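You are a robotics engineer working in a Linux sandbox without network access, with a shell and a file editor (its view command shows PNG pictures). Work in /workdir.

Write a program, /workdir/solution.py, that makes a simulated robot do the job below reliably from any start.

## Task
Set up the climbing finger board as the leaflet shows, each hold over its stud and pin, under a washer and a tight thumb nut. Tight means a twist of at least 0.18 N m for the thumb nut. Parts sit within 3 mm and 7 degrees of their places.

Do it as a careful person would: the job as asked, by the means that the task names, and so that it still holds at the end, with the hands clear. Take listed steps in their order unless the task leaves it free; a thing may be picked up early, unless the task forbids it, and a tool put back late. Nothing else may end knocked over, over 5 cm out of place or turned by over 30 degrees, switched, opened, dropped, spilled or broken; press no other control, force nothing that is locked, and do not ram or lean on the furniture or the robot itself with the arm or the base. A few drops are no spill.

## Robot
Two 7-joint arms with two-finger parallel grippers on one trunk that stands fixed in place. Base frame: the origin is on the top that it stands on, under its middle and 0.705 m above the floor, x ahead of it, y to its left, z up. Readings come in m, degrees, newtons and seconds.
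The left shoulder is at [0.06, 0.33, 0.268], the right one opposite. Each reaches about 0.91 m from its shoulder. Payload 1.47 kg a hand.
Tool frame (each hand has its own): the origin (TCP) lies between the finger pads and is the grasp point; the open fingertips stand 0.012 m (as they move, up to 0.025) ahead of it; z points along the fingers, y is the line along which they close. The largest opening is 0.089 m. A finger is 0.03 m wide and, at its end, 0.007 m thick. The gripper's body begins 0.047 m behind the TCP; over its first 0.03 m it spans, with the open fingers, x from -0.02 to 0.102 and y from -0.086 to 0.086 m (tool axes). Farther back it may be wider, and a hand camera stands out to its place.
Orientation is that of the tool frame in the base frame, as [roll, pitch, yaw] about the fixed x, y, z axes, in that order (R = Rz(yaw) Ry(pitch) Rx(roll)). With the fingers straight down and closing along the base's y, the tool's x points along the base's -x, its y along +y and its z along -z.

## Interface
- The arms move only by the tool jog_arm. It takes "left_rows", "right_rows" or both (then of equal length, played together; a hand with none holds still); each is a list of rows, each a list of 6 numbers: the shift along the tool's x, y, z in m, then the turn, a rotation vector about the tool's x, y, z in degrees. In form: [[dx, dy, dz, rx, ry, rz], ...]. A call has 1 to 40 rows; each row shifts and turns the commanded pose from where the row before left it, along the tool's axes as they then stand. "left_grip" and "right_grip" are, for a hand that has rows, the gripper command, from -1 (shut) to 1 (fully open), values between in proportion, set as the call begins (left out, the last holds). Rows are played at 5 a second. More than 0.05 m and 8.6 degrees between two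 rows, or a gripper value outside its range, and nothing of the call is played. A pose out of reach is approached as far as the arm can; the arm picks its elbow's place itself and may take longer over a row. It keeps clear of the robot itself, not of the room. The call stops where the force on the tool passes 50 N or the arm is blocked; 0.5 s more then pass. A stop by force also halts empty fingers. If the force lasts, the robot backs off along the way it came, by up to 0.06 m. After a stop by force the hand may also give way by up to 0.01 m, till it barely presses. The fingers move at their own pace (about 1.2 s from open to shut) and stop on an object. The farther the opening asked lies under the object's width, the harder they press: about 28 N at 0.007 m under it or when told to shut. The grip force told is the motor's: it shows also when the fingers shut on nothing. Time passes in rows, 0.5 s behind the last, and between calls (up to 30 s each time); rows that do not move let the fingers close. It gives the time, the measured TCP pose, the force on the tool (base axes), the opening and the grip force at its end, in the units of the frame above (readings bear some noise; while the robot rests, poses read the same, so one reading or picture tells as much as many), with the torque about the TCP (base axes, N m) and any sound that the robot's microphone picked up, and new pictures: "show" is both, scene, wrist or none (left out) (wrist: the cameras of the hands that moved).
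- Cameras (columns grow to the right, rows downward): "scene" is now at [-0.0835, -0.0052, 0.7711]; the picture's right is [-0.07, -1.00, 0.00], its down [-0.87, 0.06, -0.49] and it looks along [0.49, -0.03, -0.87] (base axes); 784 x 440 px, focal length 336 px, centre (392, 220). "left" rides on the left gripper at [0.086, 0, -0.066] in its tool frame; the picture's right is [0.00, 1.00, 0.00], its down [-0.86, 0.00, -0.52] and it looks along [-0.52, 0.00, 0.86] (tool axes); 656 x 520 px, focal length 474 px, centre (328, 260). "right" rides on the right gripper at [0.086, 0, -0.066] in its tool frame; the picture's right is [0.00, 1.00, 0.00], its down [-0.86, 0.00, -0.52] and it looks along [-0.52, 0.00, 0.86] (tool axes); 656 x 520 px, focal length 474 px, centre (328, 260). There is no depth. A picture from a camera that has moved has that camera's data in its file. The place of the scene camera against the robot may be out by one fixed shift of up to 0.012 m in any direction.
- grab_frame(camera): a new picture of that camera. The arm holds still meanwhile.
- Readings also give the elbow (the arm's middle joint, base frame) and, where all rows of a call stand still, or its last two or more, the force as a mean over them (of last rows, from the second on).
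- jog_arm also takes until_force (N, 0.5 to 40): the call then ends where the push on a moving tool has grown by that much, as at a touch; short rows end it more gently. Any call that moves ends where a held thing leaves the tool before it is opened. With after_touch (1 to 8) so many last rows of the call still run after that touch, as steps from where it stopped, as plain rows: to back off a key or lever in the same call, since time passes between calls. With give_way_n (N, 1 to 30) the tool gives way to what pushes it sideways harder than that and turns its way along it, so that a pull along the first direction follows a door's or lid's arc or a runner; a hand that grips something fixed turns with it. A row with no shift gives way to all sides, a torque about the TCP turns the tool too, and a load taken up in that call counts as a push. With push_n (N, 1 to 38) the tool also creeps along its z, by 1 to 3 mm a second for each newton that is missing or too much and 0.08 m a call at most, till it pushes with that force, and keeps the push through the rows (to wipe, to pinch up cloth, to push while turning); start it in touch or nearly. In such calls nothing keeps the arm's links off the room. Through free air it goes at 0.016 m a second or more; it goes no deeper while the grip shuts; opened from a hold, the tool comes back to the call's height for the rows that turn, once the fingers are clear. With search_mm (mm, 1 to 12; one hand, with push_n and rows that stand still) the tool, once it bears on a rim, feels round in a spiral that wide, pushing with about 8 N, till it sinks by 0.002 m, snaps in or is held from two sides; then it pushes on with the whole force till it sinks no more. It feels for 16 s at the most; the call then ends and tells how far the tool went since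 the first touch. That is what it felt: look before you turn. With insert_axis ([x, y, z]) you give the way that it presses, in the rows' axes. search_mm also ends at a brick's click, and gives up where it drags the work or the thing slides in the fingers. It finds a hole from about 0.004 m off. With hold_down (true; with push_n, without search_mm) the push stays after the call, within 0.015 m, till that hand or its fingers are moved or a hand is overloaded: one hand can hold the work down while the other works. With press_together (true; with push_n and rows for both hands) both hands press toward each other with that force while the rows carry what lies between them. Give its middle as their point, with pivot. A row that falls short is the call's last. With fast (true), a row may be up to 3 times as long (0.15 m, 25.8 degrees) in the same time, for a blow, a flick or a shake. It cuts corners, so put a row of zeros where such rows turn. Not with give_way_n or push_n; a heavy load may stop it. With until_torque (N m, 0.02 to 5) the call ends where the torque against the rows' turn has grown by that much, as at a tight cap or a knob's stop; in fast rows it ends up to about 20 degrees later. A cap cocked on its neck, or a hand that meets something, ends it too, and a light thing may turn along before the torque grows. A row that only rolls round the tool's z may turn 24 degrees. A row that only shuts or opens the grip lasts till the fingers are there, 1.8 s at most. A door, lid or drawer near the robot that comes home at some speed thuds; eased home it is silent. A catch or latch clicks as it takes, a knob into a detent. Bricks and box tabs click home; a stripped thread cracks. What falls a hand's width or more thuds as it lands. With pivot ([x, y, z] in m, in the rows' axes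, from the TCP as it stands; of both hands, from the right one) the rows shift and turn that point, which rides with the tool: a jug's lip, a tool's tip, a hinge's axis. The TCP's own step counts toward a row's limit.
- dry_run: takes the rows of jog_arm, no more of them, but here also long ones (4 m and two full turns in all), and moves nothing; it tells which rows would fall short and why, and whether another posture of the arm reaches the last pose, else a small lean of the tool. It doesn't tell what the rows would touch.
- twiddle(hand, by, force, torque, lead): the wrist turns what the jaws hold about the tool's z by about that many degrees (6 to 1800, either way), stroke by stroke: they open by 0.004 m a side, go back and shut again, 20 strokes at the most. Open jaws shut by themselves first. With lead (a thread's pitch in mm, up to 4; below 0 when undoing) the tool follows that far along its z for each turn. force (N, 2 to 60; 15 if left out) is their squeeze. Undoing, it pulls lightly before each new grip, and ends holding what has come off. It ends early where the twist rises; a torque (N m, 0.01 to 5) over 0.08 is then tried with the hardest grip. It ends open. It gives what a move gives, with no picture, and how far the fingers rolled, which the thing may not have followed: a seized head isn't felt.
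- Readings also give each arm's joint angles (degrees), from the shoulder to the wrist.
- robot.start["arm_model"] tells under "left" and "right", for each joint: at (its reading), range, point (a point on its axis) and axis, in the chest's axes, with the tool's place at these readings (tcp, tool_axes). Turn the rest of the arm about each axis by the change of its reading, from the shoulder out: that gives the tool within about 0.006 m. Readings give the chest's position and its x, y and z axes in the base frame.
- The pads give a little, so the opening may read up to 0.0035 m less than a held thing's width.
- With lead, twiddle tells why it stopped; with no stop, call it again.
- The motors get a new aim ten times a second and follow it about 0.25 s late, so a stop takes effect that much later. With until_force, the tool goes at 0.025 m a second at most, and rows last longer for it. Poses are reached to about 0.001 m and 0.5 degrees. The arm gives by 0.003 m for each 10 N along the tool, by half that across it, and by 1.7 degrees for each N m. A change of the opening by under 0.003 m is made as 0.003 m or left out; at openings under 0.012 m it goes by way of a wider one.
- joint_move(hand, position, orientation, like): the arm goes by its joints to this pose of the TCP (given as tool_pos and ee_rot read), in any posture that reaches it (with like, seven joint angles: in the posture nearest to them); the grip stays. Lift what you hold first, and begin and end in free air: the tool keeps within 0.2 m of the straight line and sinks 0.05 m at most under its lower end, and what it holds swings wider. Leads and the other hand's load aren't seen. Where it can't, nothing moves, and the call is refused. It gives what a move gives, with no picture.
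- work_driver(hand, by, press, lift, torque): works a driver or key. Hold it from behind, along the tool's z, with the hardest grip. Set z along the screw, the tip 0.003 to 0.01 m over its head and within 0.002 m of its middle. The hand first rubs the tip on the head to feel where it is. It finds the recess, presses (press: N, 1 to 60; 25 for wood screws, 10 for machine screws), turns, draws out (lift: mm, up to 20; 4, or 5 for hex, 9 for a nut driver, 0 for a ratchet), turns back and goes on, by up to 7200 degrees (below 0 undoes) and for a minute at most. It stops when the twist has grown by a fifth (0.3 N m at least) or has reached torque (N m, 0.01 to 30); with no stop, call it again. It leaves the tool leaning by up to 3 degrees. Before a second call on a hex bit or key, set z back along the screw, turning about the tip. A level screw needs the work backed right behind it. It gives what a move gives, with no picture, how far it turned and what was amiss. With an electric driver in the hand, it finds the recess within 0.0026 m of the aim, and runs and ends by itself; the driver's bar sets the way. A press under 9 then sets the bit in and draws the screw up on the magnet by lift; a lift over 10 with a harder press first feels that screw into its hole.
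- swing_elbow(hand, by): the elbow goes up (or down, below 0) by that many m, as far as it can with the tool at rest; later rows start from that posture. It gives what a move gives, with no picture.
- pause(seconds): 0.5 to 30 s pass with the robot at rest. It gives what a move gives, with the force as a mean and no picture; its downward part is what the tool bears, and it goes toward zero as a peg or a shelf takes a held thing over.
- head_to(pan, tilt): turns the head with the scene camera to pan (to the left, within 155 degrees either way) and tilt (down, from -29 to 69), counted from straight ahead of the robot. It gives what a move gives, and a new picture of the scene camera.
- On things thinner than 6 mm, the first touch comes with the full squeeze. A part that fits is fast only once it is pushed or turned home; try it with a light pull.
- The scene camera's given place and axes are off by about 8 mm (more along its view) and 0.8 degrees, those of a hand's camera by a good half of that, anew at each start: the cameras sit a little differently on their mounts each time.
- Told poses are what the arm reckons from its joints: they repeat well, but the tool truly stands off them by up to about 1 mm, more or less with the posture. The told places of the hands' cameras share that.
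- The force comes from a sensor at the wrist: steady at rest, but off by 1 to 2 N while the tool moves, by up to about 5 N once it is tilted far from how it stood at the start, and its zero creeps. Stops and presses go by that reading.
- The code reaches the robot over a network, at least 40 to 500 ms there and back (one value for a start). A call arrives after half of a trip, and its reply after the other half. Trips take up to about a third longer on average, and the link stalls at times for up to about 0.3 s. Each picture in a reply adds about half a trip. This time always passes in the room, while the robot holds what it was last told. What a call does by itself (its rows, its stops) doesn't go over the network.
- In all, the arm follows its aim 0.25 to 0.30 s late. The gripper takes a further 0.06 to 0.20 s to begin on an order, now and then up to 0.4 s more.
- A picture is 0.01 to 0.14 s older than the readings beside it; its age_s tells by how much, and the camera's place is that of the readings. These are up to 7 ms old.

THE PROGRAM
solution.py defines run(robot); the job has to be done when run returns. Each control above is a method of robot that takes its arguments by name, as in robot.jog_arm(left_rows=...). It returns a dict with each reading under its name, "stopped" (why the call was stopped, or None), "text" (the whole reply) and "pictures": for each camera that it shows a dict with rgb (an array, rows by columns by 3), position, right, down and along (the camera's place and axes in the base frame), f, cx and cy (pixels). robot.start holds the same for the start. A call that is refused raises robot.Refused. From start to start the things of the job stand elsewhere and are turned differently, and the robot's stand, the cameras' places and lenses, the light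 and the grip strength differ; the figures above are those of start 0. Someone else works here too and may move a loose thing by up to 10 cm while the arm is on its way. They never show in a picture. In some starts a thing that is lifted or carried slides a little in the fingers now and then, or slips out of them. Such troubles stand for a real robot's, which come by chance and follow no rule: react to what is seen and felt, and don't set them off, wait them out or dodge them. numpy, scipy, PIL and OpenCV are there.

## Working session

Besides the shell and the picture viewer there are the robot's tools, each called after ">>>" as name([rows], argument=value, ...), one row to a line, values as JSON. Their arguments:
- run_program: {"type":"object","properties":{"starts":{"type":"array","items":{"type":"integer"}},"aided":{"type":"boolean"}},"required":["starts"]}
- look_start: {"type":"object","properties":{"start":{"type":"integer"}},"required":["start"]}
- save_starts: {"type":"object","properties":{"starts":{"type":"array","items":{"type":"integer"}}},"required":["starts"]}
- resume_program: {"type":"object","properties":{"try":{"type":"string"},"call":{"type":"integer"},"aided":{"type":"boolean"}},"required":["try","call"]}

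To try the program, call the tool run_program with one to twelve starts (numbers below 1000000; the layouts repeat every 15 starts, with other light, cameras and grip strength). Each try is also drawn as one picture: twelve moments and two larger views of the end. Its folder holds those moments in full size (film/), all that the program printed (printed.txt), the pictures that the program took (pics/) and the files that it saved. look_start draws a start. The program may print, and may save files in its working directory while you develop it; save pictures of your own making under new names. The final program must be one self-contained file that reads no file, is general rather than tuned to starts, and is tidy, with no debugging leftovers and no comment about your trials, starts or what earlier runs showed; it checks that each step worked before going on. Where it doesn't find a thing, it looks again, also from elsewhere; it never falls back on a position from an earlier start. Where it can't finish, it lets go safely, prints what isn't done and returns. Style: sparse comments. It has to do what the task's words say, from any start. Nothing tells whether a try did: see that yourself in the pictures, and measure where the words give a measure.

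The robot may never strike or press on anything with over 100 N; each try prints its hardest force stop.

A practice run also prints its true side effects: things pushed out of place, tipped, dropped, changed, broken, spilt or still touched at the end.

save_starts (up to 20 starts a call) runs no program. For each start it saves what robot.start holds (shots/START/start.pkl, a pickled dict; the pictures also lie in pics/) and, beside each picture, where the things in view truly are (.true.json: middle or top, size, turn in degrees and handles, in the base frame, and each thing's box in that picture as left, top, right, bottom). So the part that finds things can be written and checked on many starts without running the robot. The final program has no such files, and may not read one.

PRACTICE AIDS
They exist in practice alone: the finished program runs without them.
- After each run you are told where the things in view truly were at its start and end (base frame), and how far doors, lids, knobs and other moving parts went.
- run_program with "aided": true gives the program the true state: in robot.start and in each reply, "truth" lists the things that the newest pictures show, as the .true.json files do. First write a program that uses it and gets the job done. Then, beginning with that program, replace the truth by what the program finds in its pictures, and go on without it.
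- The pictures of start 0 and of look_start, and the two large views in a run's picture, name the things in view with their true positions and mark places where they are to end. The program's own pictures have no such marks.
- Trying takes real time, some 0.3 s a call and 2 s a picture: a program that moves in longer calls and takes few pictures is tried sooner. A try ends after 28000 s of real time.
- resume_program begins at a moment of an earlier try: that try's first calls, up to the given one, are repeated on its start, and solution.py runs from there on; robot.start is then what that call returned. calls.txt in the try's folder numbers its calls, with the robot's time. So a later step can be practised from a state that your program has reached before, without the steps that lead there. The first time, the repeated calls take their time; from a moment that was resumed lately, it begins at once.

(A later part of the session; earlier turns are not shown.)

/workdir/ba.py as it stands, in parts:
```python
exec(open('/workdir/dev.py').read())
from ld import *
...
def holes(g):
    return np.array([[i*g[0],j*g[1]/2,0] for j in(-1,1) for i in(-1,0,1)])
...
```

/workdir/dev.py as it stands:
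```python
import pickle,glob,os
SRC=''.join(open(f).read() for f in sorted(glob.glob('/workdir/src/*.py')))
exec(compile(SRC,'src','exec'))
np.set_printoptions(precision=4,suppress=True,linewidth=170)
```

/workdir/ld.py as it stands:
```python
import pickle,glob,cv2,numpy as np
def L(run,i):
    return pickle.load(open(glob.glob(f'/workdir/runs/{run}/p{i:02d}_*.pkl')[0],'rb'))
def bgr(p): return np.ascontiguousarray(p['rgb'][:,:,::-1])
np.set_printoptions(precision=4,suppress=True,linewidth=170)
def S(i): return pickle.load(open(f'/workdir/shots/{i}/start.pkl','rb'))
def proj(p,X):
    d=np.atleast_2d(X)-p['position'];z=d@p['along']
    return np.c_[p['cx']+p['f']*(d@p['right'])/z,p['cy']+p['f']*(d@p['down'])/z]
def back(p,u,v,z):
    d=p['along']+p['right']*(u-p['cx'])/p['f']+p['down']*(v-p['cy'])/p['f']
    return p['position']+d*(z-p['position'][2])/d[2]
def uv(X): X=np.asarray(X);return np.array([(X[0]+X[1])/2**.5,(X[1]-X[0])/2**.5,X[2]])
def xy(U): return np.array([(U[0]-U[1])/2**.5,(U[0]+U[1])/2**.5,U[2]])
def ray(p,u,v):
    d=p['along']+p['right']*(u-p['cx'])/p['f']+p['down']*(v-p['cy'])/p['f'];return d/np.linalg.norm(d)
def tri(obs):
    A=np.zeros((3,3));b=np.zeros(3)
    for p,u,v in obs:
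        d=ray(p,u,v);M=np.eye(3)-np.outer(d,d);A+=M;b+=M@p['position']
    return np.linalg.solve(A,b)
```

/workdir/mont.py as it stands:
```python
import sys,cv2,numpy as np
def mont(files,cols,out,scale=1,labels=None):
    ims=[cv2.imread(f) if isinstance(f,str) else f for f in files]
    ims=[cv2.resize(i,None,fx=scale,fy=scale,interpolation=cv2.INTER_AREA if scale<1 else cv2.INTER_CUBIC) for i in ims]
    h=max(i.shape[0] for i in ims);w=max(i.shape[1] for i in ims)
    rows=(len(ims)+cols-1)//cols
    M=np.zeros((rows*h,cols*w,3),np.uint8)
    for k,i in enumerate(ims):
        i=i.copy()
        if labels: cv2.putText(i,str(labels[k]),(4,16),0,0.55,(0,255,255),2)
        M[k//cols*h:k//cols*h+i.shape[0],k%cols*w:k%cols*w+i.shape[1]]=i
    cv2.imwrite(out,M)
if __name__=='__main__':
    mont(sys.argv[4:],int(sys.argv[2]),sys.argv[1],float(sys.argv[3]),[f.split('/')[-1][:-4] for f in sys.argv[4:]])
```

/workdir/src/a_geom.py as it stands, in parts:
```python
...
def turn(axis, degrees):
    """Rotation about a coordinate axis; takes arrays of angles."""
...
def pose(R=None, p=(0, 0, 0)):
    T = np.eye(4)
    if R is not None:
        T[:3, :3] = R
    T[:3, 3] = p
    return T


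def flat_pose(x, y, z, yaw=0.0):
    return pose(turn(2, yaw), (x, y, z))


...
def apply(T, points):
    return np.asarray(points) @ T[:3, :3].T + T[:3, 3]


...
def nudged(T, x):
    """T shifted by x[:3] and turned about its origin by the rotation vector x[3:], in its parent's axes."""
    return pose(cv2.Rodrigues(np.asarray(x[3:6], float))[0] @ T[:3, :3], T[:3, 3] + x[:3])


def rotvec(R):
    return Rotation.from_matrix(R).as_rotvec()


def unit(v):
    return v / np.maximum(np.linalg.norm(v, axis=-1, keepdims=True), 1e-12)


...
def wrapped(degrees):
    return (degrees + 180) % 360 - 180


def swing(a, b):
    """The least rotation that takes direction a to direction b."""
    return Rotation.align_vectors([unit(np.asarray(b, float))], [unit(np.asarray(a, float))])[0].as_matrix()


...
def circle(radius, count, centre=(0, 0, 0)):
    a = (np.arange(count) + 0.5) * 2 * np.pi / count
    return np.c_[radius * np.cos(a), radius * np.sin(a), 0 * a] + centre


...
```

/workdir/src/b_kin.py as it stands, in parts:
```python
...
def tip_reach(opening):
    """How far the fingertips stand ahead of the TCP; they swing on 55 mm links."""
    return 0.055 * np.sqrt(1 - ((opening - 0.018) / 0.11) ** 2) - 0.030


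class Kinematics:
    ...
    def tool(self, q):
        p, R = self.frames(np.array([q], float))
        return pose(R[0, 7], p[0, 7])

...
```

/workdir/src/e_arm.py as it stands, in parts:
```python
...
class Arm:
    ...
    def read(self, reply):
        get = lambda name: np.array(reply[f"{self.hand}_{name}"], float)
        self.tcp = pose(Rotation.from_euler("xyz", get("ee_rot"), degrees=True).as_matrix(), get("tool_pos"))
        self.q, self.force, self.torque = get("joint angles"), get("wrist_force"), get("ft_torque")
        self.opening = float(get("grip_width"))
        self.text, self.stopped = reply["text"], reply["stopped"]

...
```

View /workdir/v/a.png

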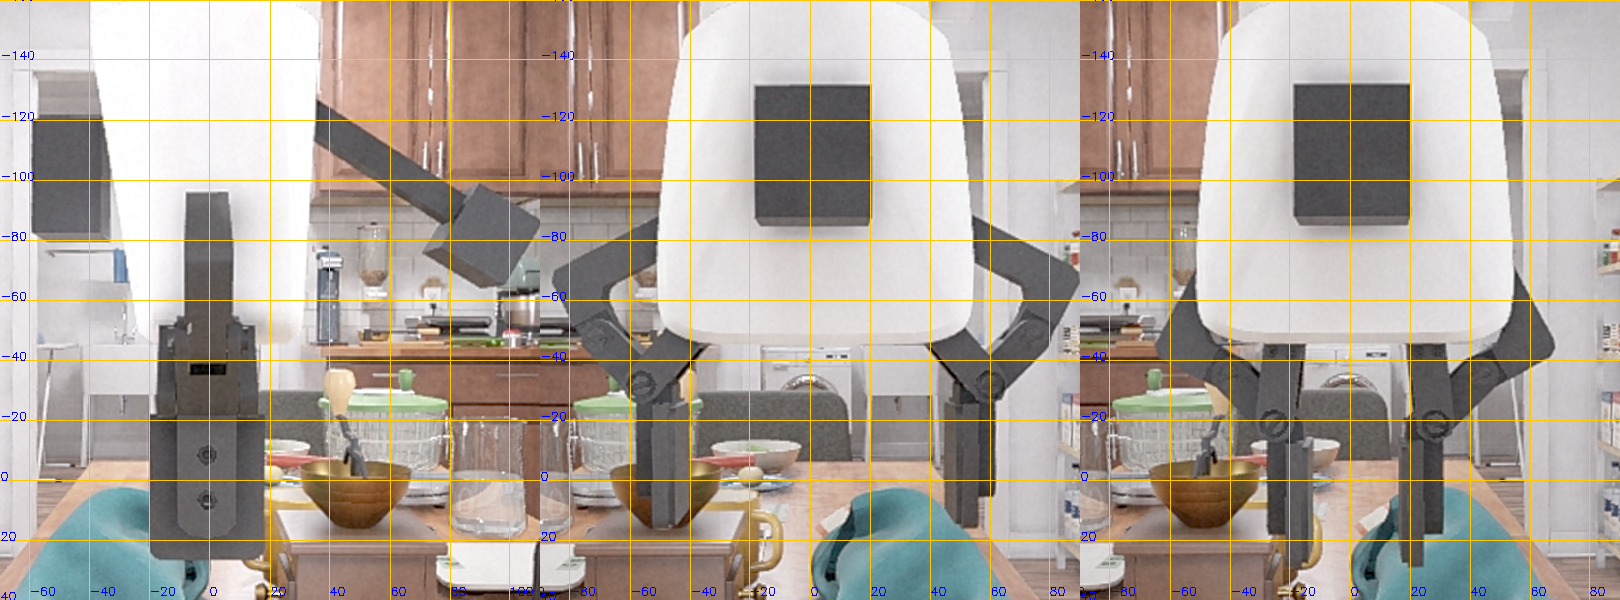

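```bash
cd /workdir && cat > src/c_shapes.py <<'EOF'
# ---------------------------------------------------------------- shapes (given in mm)

def lathe(profile, outline=circle(1, 36), at=(0, 0, 0)):
    """Vertices of an outline stacked at each (scale, height) of the profile."""
    return (np.vstack([outline * scale + UP * z for scale, z in profile]) + at) * MM


def block(x, y, z):
    return np.array([(a, b, c) for a in x for b in y for c in z]) * MM


def wavy(*terms):
    """An outline from the mean, cosine and sine terms of its radius."""
    ring = circle(1, 48)
    a = np.arctan2(ring[:, 1], ring[:, 0])
    waves = [np.ones(48)] + [f(k * a) for k in range(1, len(terms) // 2 + 1) for f in (np.cos, np.sin)]
    return ring * np.dot(terms, waves)[:, None]


def turned_about(outline, degrees):
    return outline @ turn(2, degrees).T


@dataclass(eq=False)
class Shape:
    """Convex bodies standing on z = 0, with chamfered holes (x, y, radius, chamfer) through them."""
    name: str
    colour: str
    bodies: list
    holes: list = field(default_factory=list)
    round: bool = False

    def __post_init__(self):
        self.points = np.vstack(self.bodies)
        self.height = self.points[:, 2].max()
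        self.middle = (self.points.min(0) + self.points.max(0)) / 2
        self.size = np.linalg.norm(self.points - self.middle, axis=1).max()

    def outline(self, eye, spacing):
        """Points of the silhouette seen from the eye, with the normals of their tangent planes."""
        axes = swing(UP, self.middle - eye)

        def flat(points):
            seen = (points - eye) @ axes
            return (seen[:, :2] / seen[:, 2:] * 1000).astype(np.float32)

        hulls = [body[cv2.convexHull(flat(body), returnPoints=False)[:, 0]] for body in self.bodies]
        found = []
        for hull in hulls:
            sides = np.roll(hull, -1, 0) - hull
            ends = np.cumsum(np.linalg.norm(sides, axis=1))
            along = np.arange(spacing / 2, ends[-1], spacing)
            k = np.searchsorted(ends, along)
            P = hull[k] + sides[k] - unit(sides[k]) * (ends[k] - along)[:, None]
            N = unit(np.cross(sides[k], P - eye))
            shown = np.ones(len(P), bool)
            for other in hulls:
                if other is not hull:
                    walls = np.cross(np.roll(other, -1, 0) - other, other - eye)
                    shown &= ((P - eye) @ walls.T).max(1) > 0
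            found.append((P[shown], N[shown]))
        return found

    def rims(self, eye, spacing, top=None):
        """Like outline, for the visible rims of the holes."""
        top = self.height if top is None else top
        face, inward = (top, -1) if eye[2] > top else (0.0, 1)
        found = []
        for x, y, radius, chamfer in np.array(self.holes) * MM:
            centre = np.array([x, y, face])
            if (eye[2] - face) * -inward < 0.3 * np.linalg.norm(eye - centre):
                continue
            out = circle(1, int(max(2 * np.pi * radius / spacing, 16)))
            P = centre + out * radius + UP * inward * chamfer
            through = P + (eye - P) * (chamfer / np.abs(eye[2] - P[:, 2:]))
            behind = np.linalg.norm(through - centre, axis=1) > radius + chamfer
            P[behind] = centre + out[behind] * (radius + chamfer)
            N = unit(np.cross(np.cross(UP, out), P - eye))
            found.append((P, N * np.sign((N * out).sum(1))[:, None]))
        return found

    def edges(self, eye, spacing):
        """Groups of edge points with their normals and what lies inside them."""
        return ([(*edge, self.colour) for edge in self.outline(eye, spacing)]
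                + [(*edge, "hole") for edge in self.rims(eye, spacing / 2)])


BOARD_TOP = 26 * MM
STUD_TOP = 66 * MM
PEG_HOLES = [(x, y) for y in (-34, -80) for x in (-40, 0, 40)]
STUDS = [(-112, 50, 90), (112, 55, 180), (-112, -58, 0), (112, -50, -90)]    # with the heading of the pin
DOWEL_ROWS = (78, 26)
PIN_OFFSET = 21
DOWEL_OFFSET = 28


class BoardShape(Shape):
    def __init__(self):
        pins = [np.array([x, y, 0]) + turned_about(np.array([PIN_OFFSET, 0, 0]), a) for x, y, a in STUDS]
        self.studs = [Shape("stud", "post", [lathe([(4, 26), (4, 65), (3, 66)], at=(x, y, 0))]) for x, y, _ in STUDS]
        self.pins = [Shape("pin", "post", [lathe([(2.5, 26), (2.5, 34), (1, 36)], at=at)]) for at in pins]
        self.dowels = [Shape("dowel", "post", [lathe([(4, 26), (4, 37), (3, 38)], at=(x, y, 0))])
                       for y in DOWEL_ROWS for x in (-DOWEL_OFFSET, DOWEL_OFFSET)]
        self.posts = self.studs + self.pins + self.dowels
        super().__init__("board", "any", [block((-160, 160), (-110, 110), (0, 26))],
                         [(x, y, 13, 1.5) for x, y in PEG_HOLES])

    def edges(self, eye, spacing):
        return ([(*edge, "hole") for edge in self.rims(eye, spacing)]
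                + [edge for post in self.posts for edge in post.edges(eye, spacing)])


HOLD_PROFILE = [(0.97, 0), (1, 4), (1, 10), (0.93, 16), (0.78, 22)]
HOLD_OUTLINES = {
    "red": (31, 0, 0, 3, 0, 3, 0, 0, 0),
    "blue": (30, 0, 0, 7, 0, 0, 0, 1, 0),
    "yellow": (30, 0, 0, 2, 0, 0, 0, 0, 0),
    "green": (29, 0, 0, 9, 0, 0, 0, 2, 0),
}
BOARD = BoardShape()
HOLDS = {colour: Shape(f"{colour} hold", colour, [lathe(HOLD_PROFILE, wavy(*terms))],
                       [(0, 0, 4.5, 1), (PIN_OFFSET, 0, 3, 1)]) for colour, terms in HOLD_OUTLINES.items()}
RUNGS = {colour: Shape(f"{colour} rung", colour, [block((-46, 46), (-12, 12), (0, height))],
                       [(-DOWEL_OFFSET, 0, 4.5, 1), (DOWEL_OFFSET, 0, 4.5, 1)])
         for colour, height in (("dark", 20), ("pale", 14))}
WASHER = Shape("washer", "metal", [lathe([(10.6, 0), (11, 0.4), (11, 3.6), (10.6, 4)])], [(0, 0, 4.5, 1)], round=True)
NUT = Shape("thumb nut", "black", [lathe([(14.5, 5), (14.5, 16)], turned_about(circle(1, 6), a)) for a in (0, 30)]
            + [lathe([(8.5, 0), (8.5, 5)])], [(0, 0, 4.2, 0.5)], round=True)
PEG = Shape("peg", "purple", [lathe([(11, 0), (12.5, 1.5), (12.5, 68.5), (11, 70)])], round=True)


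EOF
mv src/c_room.py src/f_room.py; mv src/e_arm.py src/g_arm.py
cat > src/d_view.py <<'EOF'
# ---------------------------------------------------------------- pictures

CAMERA_TILT = 31.14
MOUNT = pose(turn(1, -CAMERA_TILT) @ turn(2, 90), (0.0863, 0, -0.0663))

# Middle and half width of the hue in degrees, then the range of the saturation.
COLOURS = {"red": (1, 11, 0.38, 1.2), "yellow": (49, 11, 0.45, 1.2), "green": (130, 32, 0.3, 1.2),
           "blue": (216, 18, 0.4, 1.2), "purple": (267, 22, 0.25, 1.2), "dark": (17, 14, 0.22, 0.55)}


def ramp(x, low, high):
    return np.clip((x - low) / (high - low), 0, 1)


def finger_bodies(opening):
    """The two fingers as convex pieces in the tool's frame."""
    tip, pad = tip_reach(opening) / MM, opening / 2 / MM
    pieces = [block((-16, 16), (pad, pad + 6), (tip - 38, tip)),
              block((-8, 8), (pad, pad + 12), (tip - 38, tip - 10)),
              np.vstack([block((-16, 16), (pad + 4, pad + 18), (tip - 38,)), block((-16, 16), (12, 28), (-75,))]),
              np.vstack([block((-9, 9), (pad + 4, pad + 18), (tip - 38,)),
                         block((-9, 9), (pad + 20, pad + 34), (tip - 61,))])]
    return pieces + [piece * [1, -1, 1] for piece in pieces]


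class View:
    """One picture of a hand camera."""

    def __init__(self, picture, arm):
        self.rgb = np.ascontiguousarray(picture["rgb"][:, :, :3])
        self.f, self.centre = picture["f"], np.array([picture["cx"], picture["cy"]]) - 0.5
        axes = Rotation.from_matrix(np.c_[picture["right"], picture["down"], picture["along"]]).as_matrix()
        self.tool = pose(axes, picture["position"]) @ inv(MOUNT)
        self.arm, self.opening = arm, arm.opening
        self.smooth = cv2.GaussianBlur(self.rgb.astype(np.float32), (0, 0), 0.7)
        self.maps = {}
        self.covered = None

    @property
    def camera(self):
        return self.tool @ self.arm.mount

    @property
    def eye(self):
        return self.camera[:3, 3]

    def project(self, points):
        p = apply(inv(self.camera), points)
        return self.centre + self.f * p[..., :2] / np.maximum(p[..., 2:], 0.005)

    def rays(self, pixels):
        flat = (np.asarray(pixels, float) - self.centre) / self.f
        return unit(np.concatenate([flat, np.ones_like(flat[..., :1])], -1) @ self.camera[:3, :3].T)

    def drop(self, pixels, z):
        """Where the pixels' rays meet the level z."""
        rays = self.rays(pixels)
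        return self.eye + rays * (z - self.eye[2]) / np.minimum(rays[..., 2:], -0.05)

    def scale(self, point):
        """Pixels to the metre at a point."""
        return self.f / max(apply(inv(self.camera), point)[2], 0.03)

    def paint(self, bodies, T, grow=0):
        mask = np.zeros(self.rgb.shape[:2], np.uint8)
        for body in bodies:
            pixels = np.clip(self.project(apply(T, body)), -3000, 3000)
            cv2.fillConvexPoly(mask, cv2.convexHull(np.round(pixels * 8).astype(np.int32)), 1, shift=3)
        return cv2.dilate(mask, np.ones((2 * grow + 1,) * 2, np.uint8)) > 0

    def cover(self, bodies=(), T=np.eye(4), grow=3):
        """Leaves out what the fingers and the given bodies hide."""
        if self.covered is None:
            self.covered = self.paint(finger_bodies(self.opening), self.tool, 6 if self.arm.calibrated else 45)
        if len(bodies):
            self.covered = self.covered | self.paint(bodies, T, grow)
        return self.covered

    def sample(self, image, pixels):
        grid = np.asarray(pixels, np.float32).reshape(len(pixels), -1, 2)
        values = cv2.remap(image, grid[..., 0], grid[..., 1], cv2.INTER_LINEAR, borderMode=cv2.BORDER_REPLICATE)
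        return values.reshape(np.shape(pixels)[:-1] + image.shape[2:])

    def shows(self, pixels, border=3):
        h, w = self.rgb.shape[:2]
        x, y = np.round(np.clip(pixels, -1, 9999)).astype(int).T
        inside = (x >= border) & (x < w - border) & (y >= border) & (y < h - border)
        return inside & ~self.cover()[np.clip(y, 0, h - 1), np.clip(x, 0, w - 1)]

    def likeness(self, colour):
        """From 0 to 1, how much each pixel has that colour."""
        if colour not in self.maps:
            hue, saturation, value = cv2.split(cv2.cvtColor(self.smooth / 255, cv2.COLOR_RGB2HSV))
            bright = np.percentile(value[::4, ::4], 70)
            if colour in COLOURS:
                middle, half, low, high = COLOURS[colour]
                like = (ramp(np.abs(wrapped(hue - middle)), half + 3, half - 3) * ramp(value, 0.04, 0.08)
                        * ramp(saturation, low - 0.06, low + 0.06) * ramp(saturation, high + 0.06, high - 0.06))
            elif colour == "black":
                like = ramp(value / bright, 0.58, 0.4) * ramp((saturation - 0.25) * value, 0.04, 0.01)
            elif colour == "pale":
                like = ramp(value / bright, 0.6, 1.0) * ramp(saturation, 0.3, 0.15)
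            else:
                like = ramp(saturation, 0.3, 0.15)
            self.maps[colour] = like.astype(np.float32)
        return self.maps[colour]

    def find_edges(self, pixels, normals, reach, inside):
        """Offset along each normal to the likeliest edge, and how distinct that edge is."""
        steps = np.arange(-reach - 2, reach + 2.1, 0.5)
        lines = pixels[:, None] + normals[:, None] * steps[:, None]
        colours = self.sample(self.smooth, lines)
        slope = colours[:, 2:] - colours[:, :-2]
        light = ndimage.maximum_filter1d(colours.mean(2), 9, axis=1)[:, 1:-1] + 25
        rise = np.maximum(slope.mean(2), 0) if inside in ("hole", "post") else np.sqrt((slope ** 2).mean(2))
        peak = (rise[:, 1:-1] >= rise[:, :-2]) & (rise[:, 1:-1] > rise[:, 2:])
        distinct = (rise / light)[:, 2:-2] * peak[:, 1:-1]
        if inside not in ("hole", "post", "any", "metal"):
            like = self.sample(self.likeness(inside), lines)
            distinct = distinct * (0.05 + 0.95 * like[:, :-6] * (1 - 0.85 * like[:, 6:]))
        offsets = steps[3:-3]
        k = (np.sqrt(np.minimum(distinct, 0.3)) / (1 + (offsets / reach) ** 2)).argmax(1)
        i = np.arange(len(k))
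        a, b, c = rise[i, k + 1], rise[i, k + 2], rise[i, k + 3]
        return offsets[k] + 0.25 * (a - c) / np.minimum(a - 2 * b + c, -1e-6), ramp(distinct[i, k], 0.012, 0.04)


EOF
cat > src/e_fit.py <<'EOF'
# ---------------------------------------------------------------- fitting shapes to pictures

LOOSE = (20, 20, 20, 40, 40, 40)    # doubts about a pose: shifts in mm, then turns in degrees


@dataclass
class Fit:
    pose: np.ndarray
    score: float    # the share of the edges in view that were found where they belong
    seen: float    # the share of the edges that were in view
    holes: float    # the score of the holes' rims alone


def doubt_weights(doubts):
    return 1 / np.r_[np.array(doubts[:3]) * MM, np.radians(doubts[3:])]


def match_edges(shape, T, view, reach):
    """For each edge point in view: place, change of its pixel offset per metre, offset, weight, and if of a hole."""
    camera = view.camera
    spacing = max(3, reach / 2) / view.scale(apply(T, shape.middle))
    groups = shape.edges(apply(inv(T), view.eye), spacing)
    found, total = [np.zeros((0, 9))], sum(len(group[0]) for group in groups)
    for inside in {group[2] for group in groups}:
        P = apply(T, np.vstack([group[0] for group in groups if group[2] == inside]))
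        N = np.vstack([group[1] for group in groups if group[2] == inside]) @ T[:3, :3].T
        pixels, depth = view.project(P), (P - view.eye) @ camera[:3, 2]
        shown = view.shows(pixels) & (depth > 0.03)
        if shown.any():
            P, N, across = P[shown], N[shown], N[shown] @ camera[:3, :2]
            offset, weight = view.find_edges(pixels[shown], unit(across), reach, inside)
            gain = N * (view.f / depth[shown] / np.linalg.norm(across, axis=1))[:, None]
            found.append(np.c_[P, gain, offset, weight, np.full(len(P), inside == "hole")])
    return np.vstack(found), total


def fit(shape, T, views, doubts=LOOSE, axes=np.eye(3), reaches=(10, 6, 4, 2.5, 2), calibrate=False):
    """Lays a shape's edges on those of the pictures. Each picture may be a little off its told place.

    With calibrate, the mount of the camera that took them is found as well.
    """
    first, arm = T, views[0].arm
    count = 14 + 3 * len(views)    # pose, mount, bloom of outlines and of holes, shifts of the pictures
    prior = np.diag(np.r_[doubt_weights(doubts), doubt_weights((5, 5, 5, 0.6, 0.6, 0.6)) * (1 if calibrate else 1e4),
                          1 / 0.25, 1 / 0.25, np.full(count - 14, 1 / (0.3 * MM if len(views) > 1 else 1e-6))])
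    prior[:6, :6] = prior[:6, :6] @ np.kron(np.eye(2), axes.T)
    for reach in reaches:
        centre = apply(T, shape.middle)
        J, matches, total = [], [], 0
        for k, view in enumerate(views):
            found, size = match_edges(shape, T, view, reach)
            P, gain = found[:, :3], found[:, 3:6]
            rows = np.zeros((len(found), count))
            rows[:, :6] = np.c_[gain, np.cross(P - centre, gain)]
            rows[:, 6:12] = -np.c_[gain @ view.tool[:3, :3], np.cross(P - view.eye, gain) @ view.tool[:3, :3]]
            rows[:, 12:14] = np.c_[1 - found[:, 8], found[:, 8]]
            rows[:, 14 + 3 * k:17 + 3 * k] = gain
            J.append(rows)
            matches.append(found)
            total += size if len(found) else 0
        J, (offset, weight, hole) = np.vstack(J), np.vstack(matches)[:, 6:].T
        if len(J) < 12:
            return Fit(T, 0.0, 0.0, 0.0)
        astray = np.r_[centre - apply(first, shape.middle), rotvec(T[:3, :3] @ first[:3, :3].T),
                       arm.mount[:3, 3] - MOUNT[:3, 3], rotvec(arm.mount[:3, :3] @ MOUNT[:3, :3].T),
                       np.zeros(count - 12)]
        astray[6:12] *= calibrate
        x, stiffness = np.zeros(count), prior.T @ prior
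        for width in np.array([4, 2, 1, 1]) * max(reach / 4, 0.6):
            w = weight / (1 + ((offset - J @ x) / width) ** 2) ** 2 / max(reach / 2, 1) ** 2
            x = np.linalg.solve(J.T @ (J * w[:, None]) + stiffness, J.T @ (w * offset) - stiffness @ astray)
        T = nudged(T @ pose(p=shape.middle), x[:6]) @ pose(p=-shape.middle)
        if calibrate:
            arm.mount = nudged(arm.mount, x[6:12])
    good = weight * ramp(np.abs(offset - J @ x), 1.4, 0.7)
    return Fit(T, good.mean(), len(good) / total, good @ hole / max(hole.sum(), 1))


EOF
cat > dv.py <<'EOF'
exec(open('/workdir/dev.py').read())
from ld import L,S,uv,xy
from mont import mont
import time,sys
class FA:
    def __init__(s): s.mount=MOUNT.copy();s.opening=.089;s.calibrated=False
def load(run,ids,arm):
    out=[]
    for i in ids:
        p=L(run,i);arm.opening=p.get('opening',.089);out.append(View(p,arm))
    return out
def show(T): return 'p%s rpy%s'%(np.round(T[:3,3]*1e3,2),np.round(Rotation.from_matrix(T[:3,:3]).as_euler('xyz',degrees=True),2))
def overlay(view,items,zoom=1,box=None,gamma=1):
    im=np.ascontiguousarray(view.rgb[:,:,::-1]);o=np.zeros(2)
    if gamma!=1: im=(255*(im/255.)**gamma).astype(np.uint8)
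    if box is not None:
        c=view.project(box[0]) if len(box[0])==3 else np.array(box[0]);o=np.round(c-np.array(box[1:])/2)
        im=cv2.warpAffine(im,np.array([[1,0,-o[0]],[0,1,-o[1]]]),tuple(box[1:]))
    im=cv2.resize(im,None,fx=zoom,fy=zoom,interpolation=cv2.INTER_CUBIC)
    for shape,T in items:
        for P,N,k in shape.edges(apply(inv(T),view.eye),(5 if zoom>2 else 4)/view.scale(apply(T,shape.middle))):
            if not len(P): continue
            px=view.project(apply(T,P))
            for p,ok in zip(px,view.shows(px)):
                q=(p-o+.5)*zoom-.5
                if np.abs(q).max()<5000: cv2.circle(im,tuple(np.round(q*8).astype(int)),8 if zoom>1.5 else 4,(255,255,0) if ok else (255,0,255),-1,cv2.LINE_AA,3)
    return im
B0=flat_pose(.416,.093,0,45)
def calib(run,ids):
    arm=FA();V=load(run,ids,arm)
    f=fit(BOARD,B0,V,(5,5,1,.1,.1,2),reaches=(20,14,10,6,4,2.5,2,2),calibrate=True);arm.calibrated=True
    for v in V: v.covered=None
    return arm,f,V
EOF
cat > t.py <<'EOF'
from dv import *
for ids in (range(0,10),[0,2,4,5,6,7],[1,3,8,5,6],range(30,40),[30,32,34,35,36,37],[31,33,38,35,36]):
    t=time.time();arm,f,V=calib('009_start4',ids)
    print(show(f.pose),round(f.score,2),round(f.holes,2),np.round((arm.mount[:3,3]-MOUNT[:3,3])*1e3,2),np.round(np.degrees(rotvec(arm.mount[:3,:3]@MOUNT[:3,:3].T)),2),round(time.time()-t,1), np.round(apply(arm.mount@inv(MOUNT),[0,0,.02])*1e3,2))
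arm,f,V=calib('009_start4',range(10))
V=load('009_start4',[10,11,13],arm)
ims=[]
for v,k in ((V[0],2),(V[1],2),(V[1],0),(V[2],None)):
    g=fit(BOARD,f.pose,[v],(.5,.5,.5,.05,.05,.05),reaches=(4,2,2))
    c=(BOARD.studs[k].middle+BOARD.pins[k].middle)/2 if k is not None else BOARD.dowels[2].middle
    ims.append(overlay(v,[(BOARD,g.pose)],3.5,(apply(g.pose,c),115,140)))
mont(ims,4,'v/a.png')
EOF
python3 t.py
```

```text
p[416.44  91.99   0.23] rpy[-0.1   0.1  44.85] 0.87 0.99 [-2.62 -4.04  5.02] [-0.43  0.51 -0.05] 0.9 [-1.85 -3.32 25.78]
p[416.51  92.01   0.14] rpy[-0.1   0.09 44.85] 0.89 1.0 [-2.69 -4.11  5.08] [-0.42  0.52 -0.05] 0.5 [-1.9  -3.41 25.86]
p[416.38  91.99   0.25] rpy[-0.12  0.09 44.89] 0.86 1.0 [-2.55 -3.86  5.05] [-0.41  0.5  -0.08] 0.4 [-1.8  -3.12 25.79]
p[416.71  93.9    0.52] rpy[-0.11  0.08 44.97] 0.86 0.99 [ 2.59  1.9  -2.16] [0.28 0.63 0.36] 0.8 [ 3.55  0.93 18.78]
p[416.67  93.9    0.33] rpy[-0.11  0.07 45.09] 0.88 0.99 [ 2.49  1.68 -2.14] [0.28 0.67 0.23] 0.4 [ 3.51  0.9  18.87]
p[416.58  93.79   0.34] rpy[-0.09  0.08 45.13] 0.86 1.0 [ 2.59  1.79 -1.85] [0.32 0.61 0.21] 0.4 [ 3.51  0.99 19.06]
```

View /workdir/v/a.png

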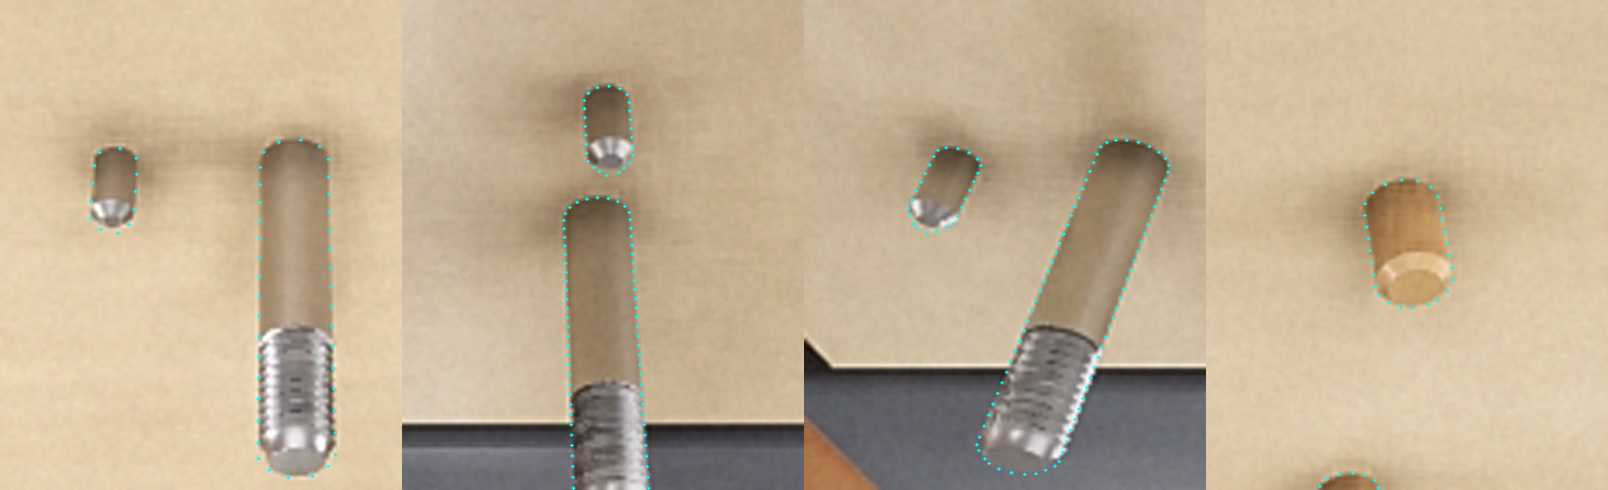

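```bash
cd /workdir && cat > t.py <<'EOF'
from dv import *
arm,f,V=calib('009_start4',range(10))
V+=load('009_start4',[10,11,12,13],arm)
for v in V:
    g=fit(BOARD,f.pose,[v],(.5,.5,.5,.05,.05,.05),reaches=(4,2,2));v.tool=f.pose@inv(g.pose)@v.tool
for post in BOARD.posts:
    g=fit(post,f.pose,V,(3,3,1,.01,.01,.01),reaches=(4,2,2))
    print(post.name,np.round(post.middle*1e3,1),np.round((apply(inv(f.pose)@g.pose,post.middle)-post.middle)*1e3,2),round(g.score,2))
truth={t['name'].split()[0]:t for t in L('004_start4',3)['truth']}
IDS={'red':range(0,11),'yellow':range(11,19),'green':range(19,30),'blue':range(30,38)}
ims=[];res={}
for c,ids in IDS.items():
    V=load('010_start4',ids,arm);t=truth[c];best=None
    for yaw in range(0,360,30):
        g=fit(HOLDS[c],flat_pose(*t['centre'][:2],.009,yaw),V[:3],(10,10,1,1,1,30),reaches=(20,20,14,10,6,4))
        if best is None or g.holes+g.score>best.holes+best.score: best=g
    print(c,show(best.pose),best.score,best.holes,t['yaw'],t['centre']);res[c]=best.pose
    ims.append(overlay(V[0],[(HOLDS[c],best.pose)],1.6,(best.pose[:3,3],250,250)))
pickle.dump((arm.mount,res),open('holds0.pkl','wb'))
mont(ims,4,'v/a.png')
EOF
python3 t.py
```

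```text
stud [-112.   50.   46.] [-0.02 -0.01 -0.06] 0.77
stud [112.  55.  46.] [0.01 0.01 0.02] 0.78
stud [-112.  -58.   46.] [ 0.04  0.02 -0.3 ] 0.79
stud [112. -50.  46.] [-0.08  0.04 -0.29] 0.8
pin [-112.   71.   31.] [-0.06  0.06 -0.11] 0.72
pin [91. 55. 31.] [ 0.06  0.04 -0.01] 0.86
pin [-91. -58.  31.] [-0.03  0.02 -0.27] 0.66
pin [112. -71.  31.] [-0.02  0.07 -0.24] 0.84
dowel [-28.  78.  32.] [ 0.02  0.13 -0.14] 0.71
dowel [28. 78. 32.] [ 0.02  0.11 -0.08] 0.65
dowel [-28.  26.  32.] [ 0.06  0.11 -0.22] 0.67
dowel [28. 26. 32.] [ 0.    0.06 -0.22] 0.7
red p[ 256.29 -109.61    8.06] rpy[  1.15   0.56 143.45] 0.5113873027669347 0.09214199029722317 53.0 [0.253, -0.106, 0.02]
yellow p[ 166.07 -187.99    8.73] rpy[ -0.22   0.64 133.77] 0.5494834739566795 0.00830618244464624 45.0 [0.166, -0.187, 0.02]
green p[ 317.49 -214.33    8.85] rpy[ -0.51  -0.8  -71.35] 0.5914291376873554 0.9596268696651099 -162.0 [0.319, -0.218, 0.02]
blue p[ 245.28 -346.48    8.89] rpy[-0.08  0.33 64.71] 0.2262646953868664 0.6759913531044203 77.0 [0.239, -0.344, 0.02]
```

View /workdir/v/a.png

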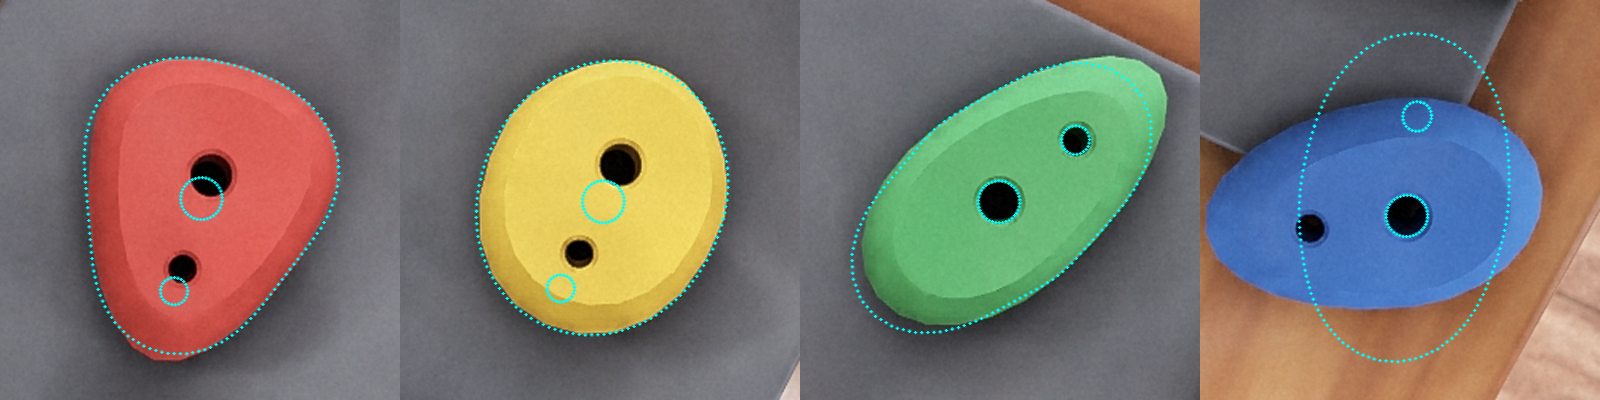

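```bash
cd /workdir && cat > hf.py <<'EOF'
from dv import *
arm=FA();arm.mount=pickle.load(open('holds0.pkl','rb'))[0];arm.calibrated=True
truth={t['name'].split()[0]:t for t in L('004_start4',3)['truth']}
IDS={'red':range(0,11),'yellow':range(11,19),'green':range(19,30),'blue':range(30,38)}
Z=[0,3,8,12,15,18,22]
ring=circle(1,48);ang=np.arctan2(ring[:,1],ring[:,0])
NF=6
def verts(x): return lathe(list(zip(np.r_[x[-6:-4],1,x[-4:]],Z)),wavy(*x[:-6]))
def mk(c,x,holes=True): return Shape(c,c,[verts(x)],[(0,0,4.5,1),(21,0,3,1)])
class HolesOnly(Shape):
    def edges(s,eye,sp): return [(*e,'hole') for e in s.rims(eye,sp/2)]
ims=[];out={}
for c,ids in IDS.items():
    V=load('010_start4',ids,arm);t=truth[c];best=None
    H=HolesOnly(c,c,HOLDS[c].bodies,HOLDS[c].holes)
    for d in (0,-3,-6):
        g=fit(H,flat_pose(*t['centre'][:2],.009,t['yaw']+90)@flat_pose(d*MM,0,0),V,(10,10,1,.2,.2,10),reaches=(14,10,6,4,2,2))
        if best is None or g.score>best.score: best=g
    T=best.pose
    for v in V:
        g=fit(H,T,[v],(.3,.3,.3,.01,.01,.01),reaches=(2,2));v.tool=T@inv(g.pose)@v.tool
    x=np.zeros(2*NF+1+6);x[:9]=HOLD_OUTLINES[c];x[1]=3;x[-6:]=[.97,1,.99,.95,.9,.78]
    for reach in (20,14,10,6,4,3,2,2,2):
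        sh=mk(c,x);obs=[]
        for v in V:
            m,_=match_edges(sh,T,v,reach);m=m[m[:,8]==0]
            # tangent planes in the part's frame
            N=unit(m[:,3:6])@T[:3,:3];P=apply(inv(T),m[:,:3]);obs.append(np.c_[N,(N*P).sum(1)+m[:,6]/np.linalg.norm(m[:,3:6],axis=1),m[:,7]])
        O=np.vstack(obs)
        def res(y): return np.r_[((O[:,:3]@verts(y).T).max(1)-O[:,3])*1e3*O[:,4],(y-x)[:-6]*(.3 if reach<8 else 2),(y-x)[-6:]*(10 if reach<5 else 300)]
        x=least_squares(res,x,loss='cauchy',f_scale=max(.2,reach*.1),max_nfev=15).x
    sh=mk(c,x);g=fit(sh,T,V,reaches=(2,2))
    print(c,round(best.score,2),show(T),round(g.score,2),np.round(np.ptp(sh.points,axis=0)*1e3,1),'\n   ',np.round(x[:-6],2),np.round(x[-6:],3));out[c]=(T,x)
    ims+=[overlay(V[k],[(sh,T)],1.6,(T[:3,3]+UP*.01,250,250 if k==0 else 160)) for k in (0,-1)]
pickle.dump(out,open('holds1.pkl','wb'))
mont(ims[::2]+ims[1::2],4,'v/a.png')
EOF
python3 hf.py
```

```text
red 0.99 p[ 260.46 -112.63    9.04] rpy[ -0.01   0.02 142.96] 0.94 [69.8 56.9 22. ] 
    [30.68  4.9   0.03  2.93  0.05  3.4   0.    0.91  0.06  0.42  0.01  0.51  0.02] [0.975 1.    0.973 0.922 0.872 0.72 ]
yellow 1.0 p[ 171.9  -193.64    9.22] rpy[  0.    -0.   134.96] 0.97 [64.1 55.3 22. ] 
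    [29.07  7.64  0.02  2.65  0.02  0.44  0.01  0.3  -0.   -0.16 -0.02 -0.12 -0.  ] [0.977 1.007 0.988 0.946 0.902 0.782]
green 0.99 p[ 317.72 -213.99    9.09] rpy[  0.    -0.07 -71.84] 0.87 [81.8 44.2 22. ] 
    [29.19  1.77 -0.08  8.95  0.09  1.88  0.04  2.21 -0.18  1.2  -0.15  0.76  0.09] [0.978 1.001 0.973 0.919 0.869 0.714]
blue 1.0 p[ 245.26 -346.43    9.07] rpy[  0.    -0.01 166.88] 0.96 [77.9 48.2 22. ] 
    [30.02  4.3   0.03  7.19 -0.01  1.92  0.03  1.5   0.    0.57  0.05  0.38  0.05] [0.979 1.001 0.974 0.923 0.859 0.698]
```

View /workdir/v/a.png

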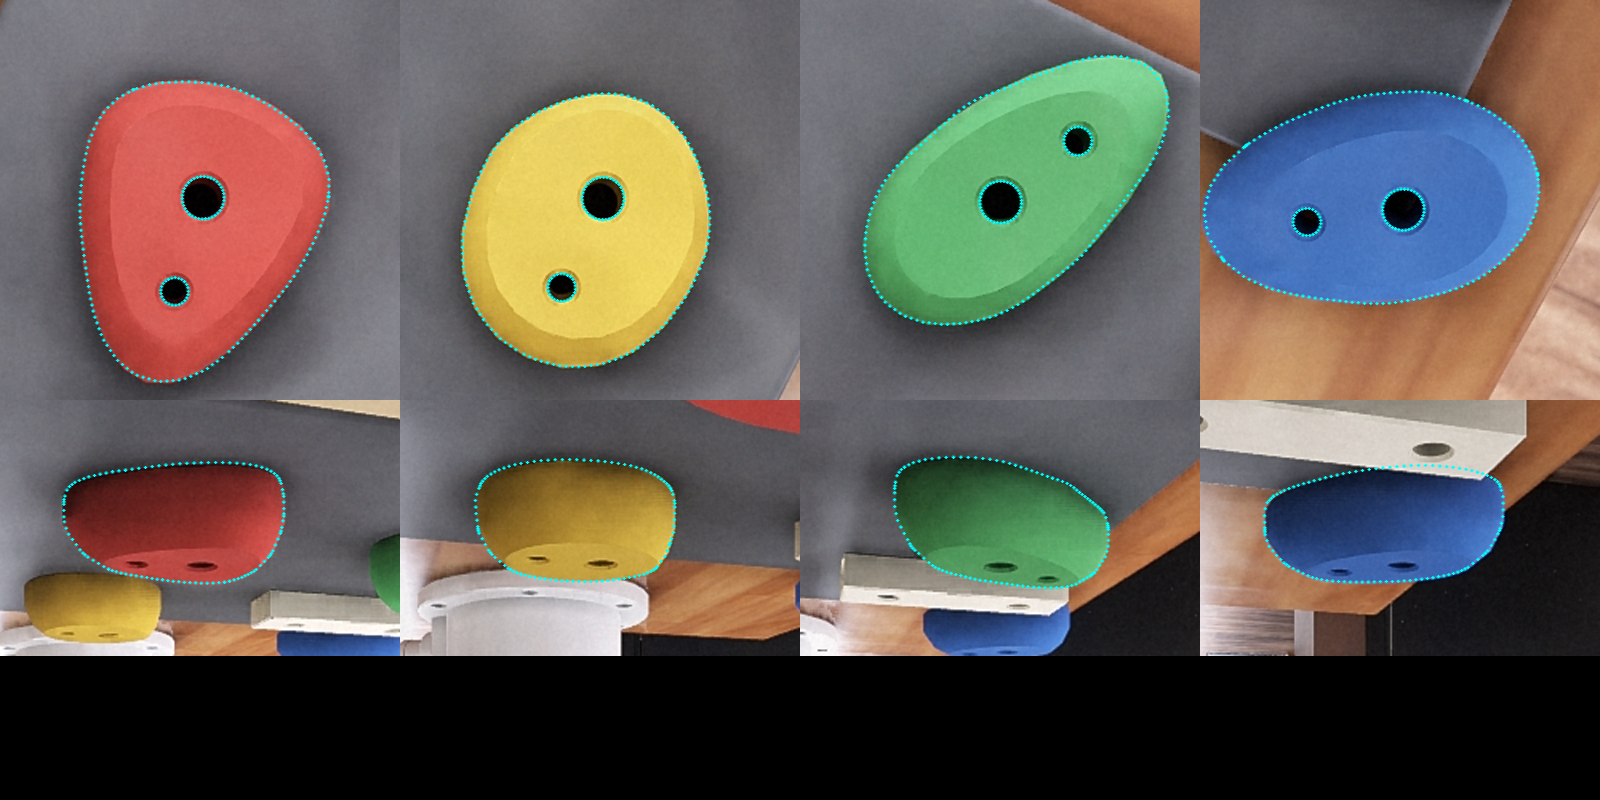

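```bash
cd /workdir && python3 - <<'EOF'
import re
s=open('src/c_shapes.py').read()
a=s.index('def wavy');b=s.index('def turned_about')
s=s[:a]+'''def pebble(top, terms):
    """A hold's body from the scale of its flat top and the cosine terms of its outline's radius."""
    ring = circle(1, 48)
    radius = np.cos(np.outer(np.arctan2(ring[:, 1], ring[:, 0]), range(len(terms)))) @ terms
    taper = [(1 - (1 - top) * share, z) for share, z in ((0, 3), (0, 8), (0.085, 12), (0.46, 18), (1, 22))]
    return lathe([(0.977, 0)] + taper, ring * radius[:, None])


'''+s[b:]
a=s.index('HOLD_PROFILE =');b=s.index('BOARD = ')
s=s[:a]+'''HOLD_FORMS = {
    "red": (0.72, (30.68, 4.9, 2.93, 3.4, 0.91, 0.42, 0.51)),
    "blue": (0.7, (30.02, 4.3, 7.19, 1.92, 1.5, 0.57, 0.38)),
    "yellow": (0.78, (29.15, 7.66, 2.65, 0.44, 0.3, -0.16, -0.12)),
    "green": (0.71, (29.19, 1.77, 8.95, 1.88, 2.21, 1.2, 0.76)),
}
'''+s[b:]
s=s.replace('''HOLDS = {colour: Shape(f"{colour} hold", colour, [lathe(HOLD_PROFILE, wavy(*terms))],
                       [(0, 0, 4.5, 1), (PIN_OFFSET, 0, 3, 1)]) for colour, terms in HOLD_OUTLINES.items()}''','''HOLDS = {colour: Shape(f"{colour} hold", colour, [pebble(*form)], [(0, 0, 4.5, 1), (PIN_OFFSET, 0, 3, 1)])
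         for colour, form in HOLD_FORMS.items()}''')
s=s.replace("(2.5, 34), (1, 36)","(2.5, 33.7), (1, 35.3)")
open('src/c_shapes.py','w').write(s)
EOF
cat > t.py <<'EOF'
from dv import *
arm,f,V=calib('009_start4',range(30,40));armR,f,V=calib('009_start4',range(10))
ims=[]
def go(shape,inits,ids,show_ids,box,zoom,a=arm,run='009_start4',gamma=1,**k):
    V=load(run,ids,a);best=None
    for T in inits:
        g=fit(shape,T,V,**k)
        if best is None or g.score>best.score: best=g
    print(shape.name,show(best.pose),np.round(apply(best.pose,shape.middle)*1e3,1),round(best.score,2),round(best.holes,2))
    for i in show_ids:
        v=V[list(ids).index(i)];g=fit(shape,best.pose,[v],(.3,.3,.3,.1,.1,.1),reaches=(3,2))
        ims.append(overlay(v,[(shape,g.pose)],zoom,(apply(best.pose,shape.middle),box,box),gamma))
go(NUT,[flat_pose(.605,.457,.009,a) for a in (0,15)],[45,46,47],[45,46],100,4,gamma=.6)
go(NUT,[flat_pose(.798,.168,.014,y)@pose(turn(0,90))@flat_pose(0,0,-.008,a) for a in (0,15) for y in (-137,43,133,-47)],[40,41,42,43,44],[42,43],100,4,gamma=.6)
go(WASHER,[flat_pose(.724,.19,.016)],[40,41,42,43,44,48],[42,40],100,4)
go(PEG,[flat_pose(.493,.33,.009)],[14,15],[14],200,2,a=armR)
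go(RUNGS['dark'],[flat_pose(.175,-.069,.009,45)],[18,19,26,27,28,29],[26,27],266,1.5,a=armR)
go(RUNGS['pale'],[flat_pose(.262,-.272,.009,135)],[38,39,19,20],[38,39],266,1.5,a=armR,run='010_start4')
mont(ims,4,'v/a.png')
EOF
python3 t.py
```

```text
thumb nut p[605.53 457.6   10.15] rpy[ 0.82  1.99 -4.99] [605.8 457.5  18.1] 0.85 0.95
thumb nut p[793.89 173.98  15.32] rpy[ 90.07 -16.19  42.2 ] [799.3 168.1  15.3] 0.75 0.8
washer p[725.14 190.11  16.55] rpy[-0.25  0.63  0.06] [725.2 190.1  18.5] 0.74 0.6
peg p[494.  328.9   9.1] rpy[ 0.55  0.05 -6.24] [494.  328.6  44.1] 1.0 0.0
dark rung p[175.8  -70.22   9.11] rpy[-0.23  0.05 45.02] [175.8 -70.2  19.1] 0.9 0.99
pale rung p[ 261.86 -272.27    9.57] rpy[ -0.8    0.07 134.71] [ 261.8 -272.3   16.6] 0.97 1.0
```

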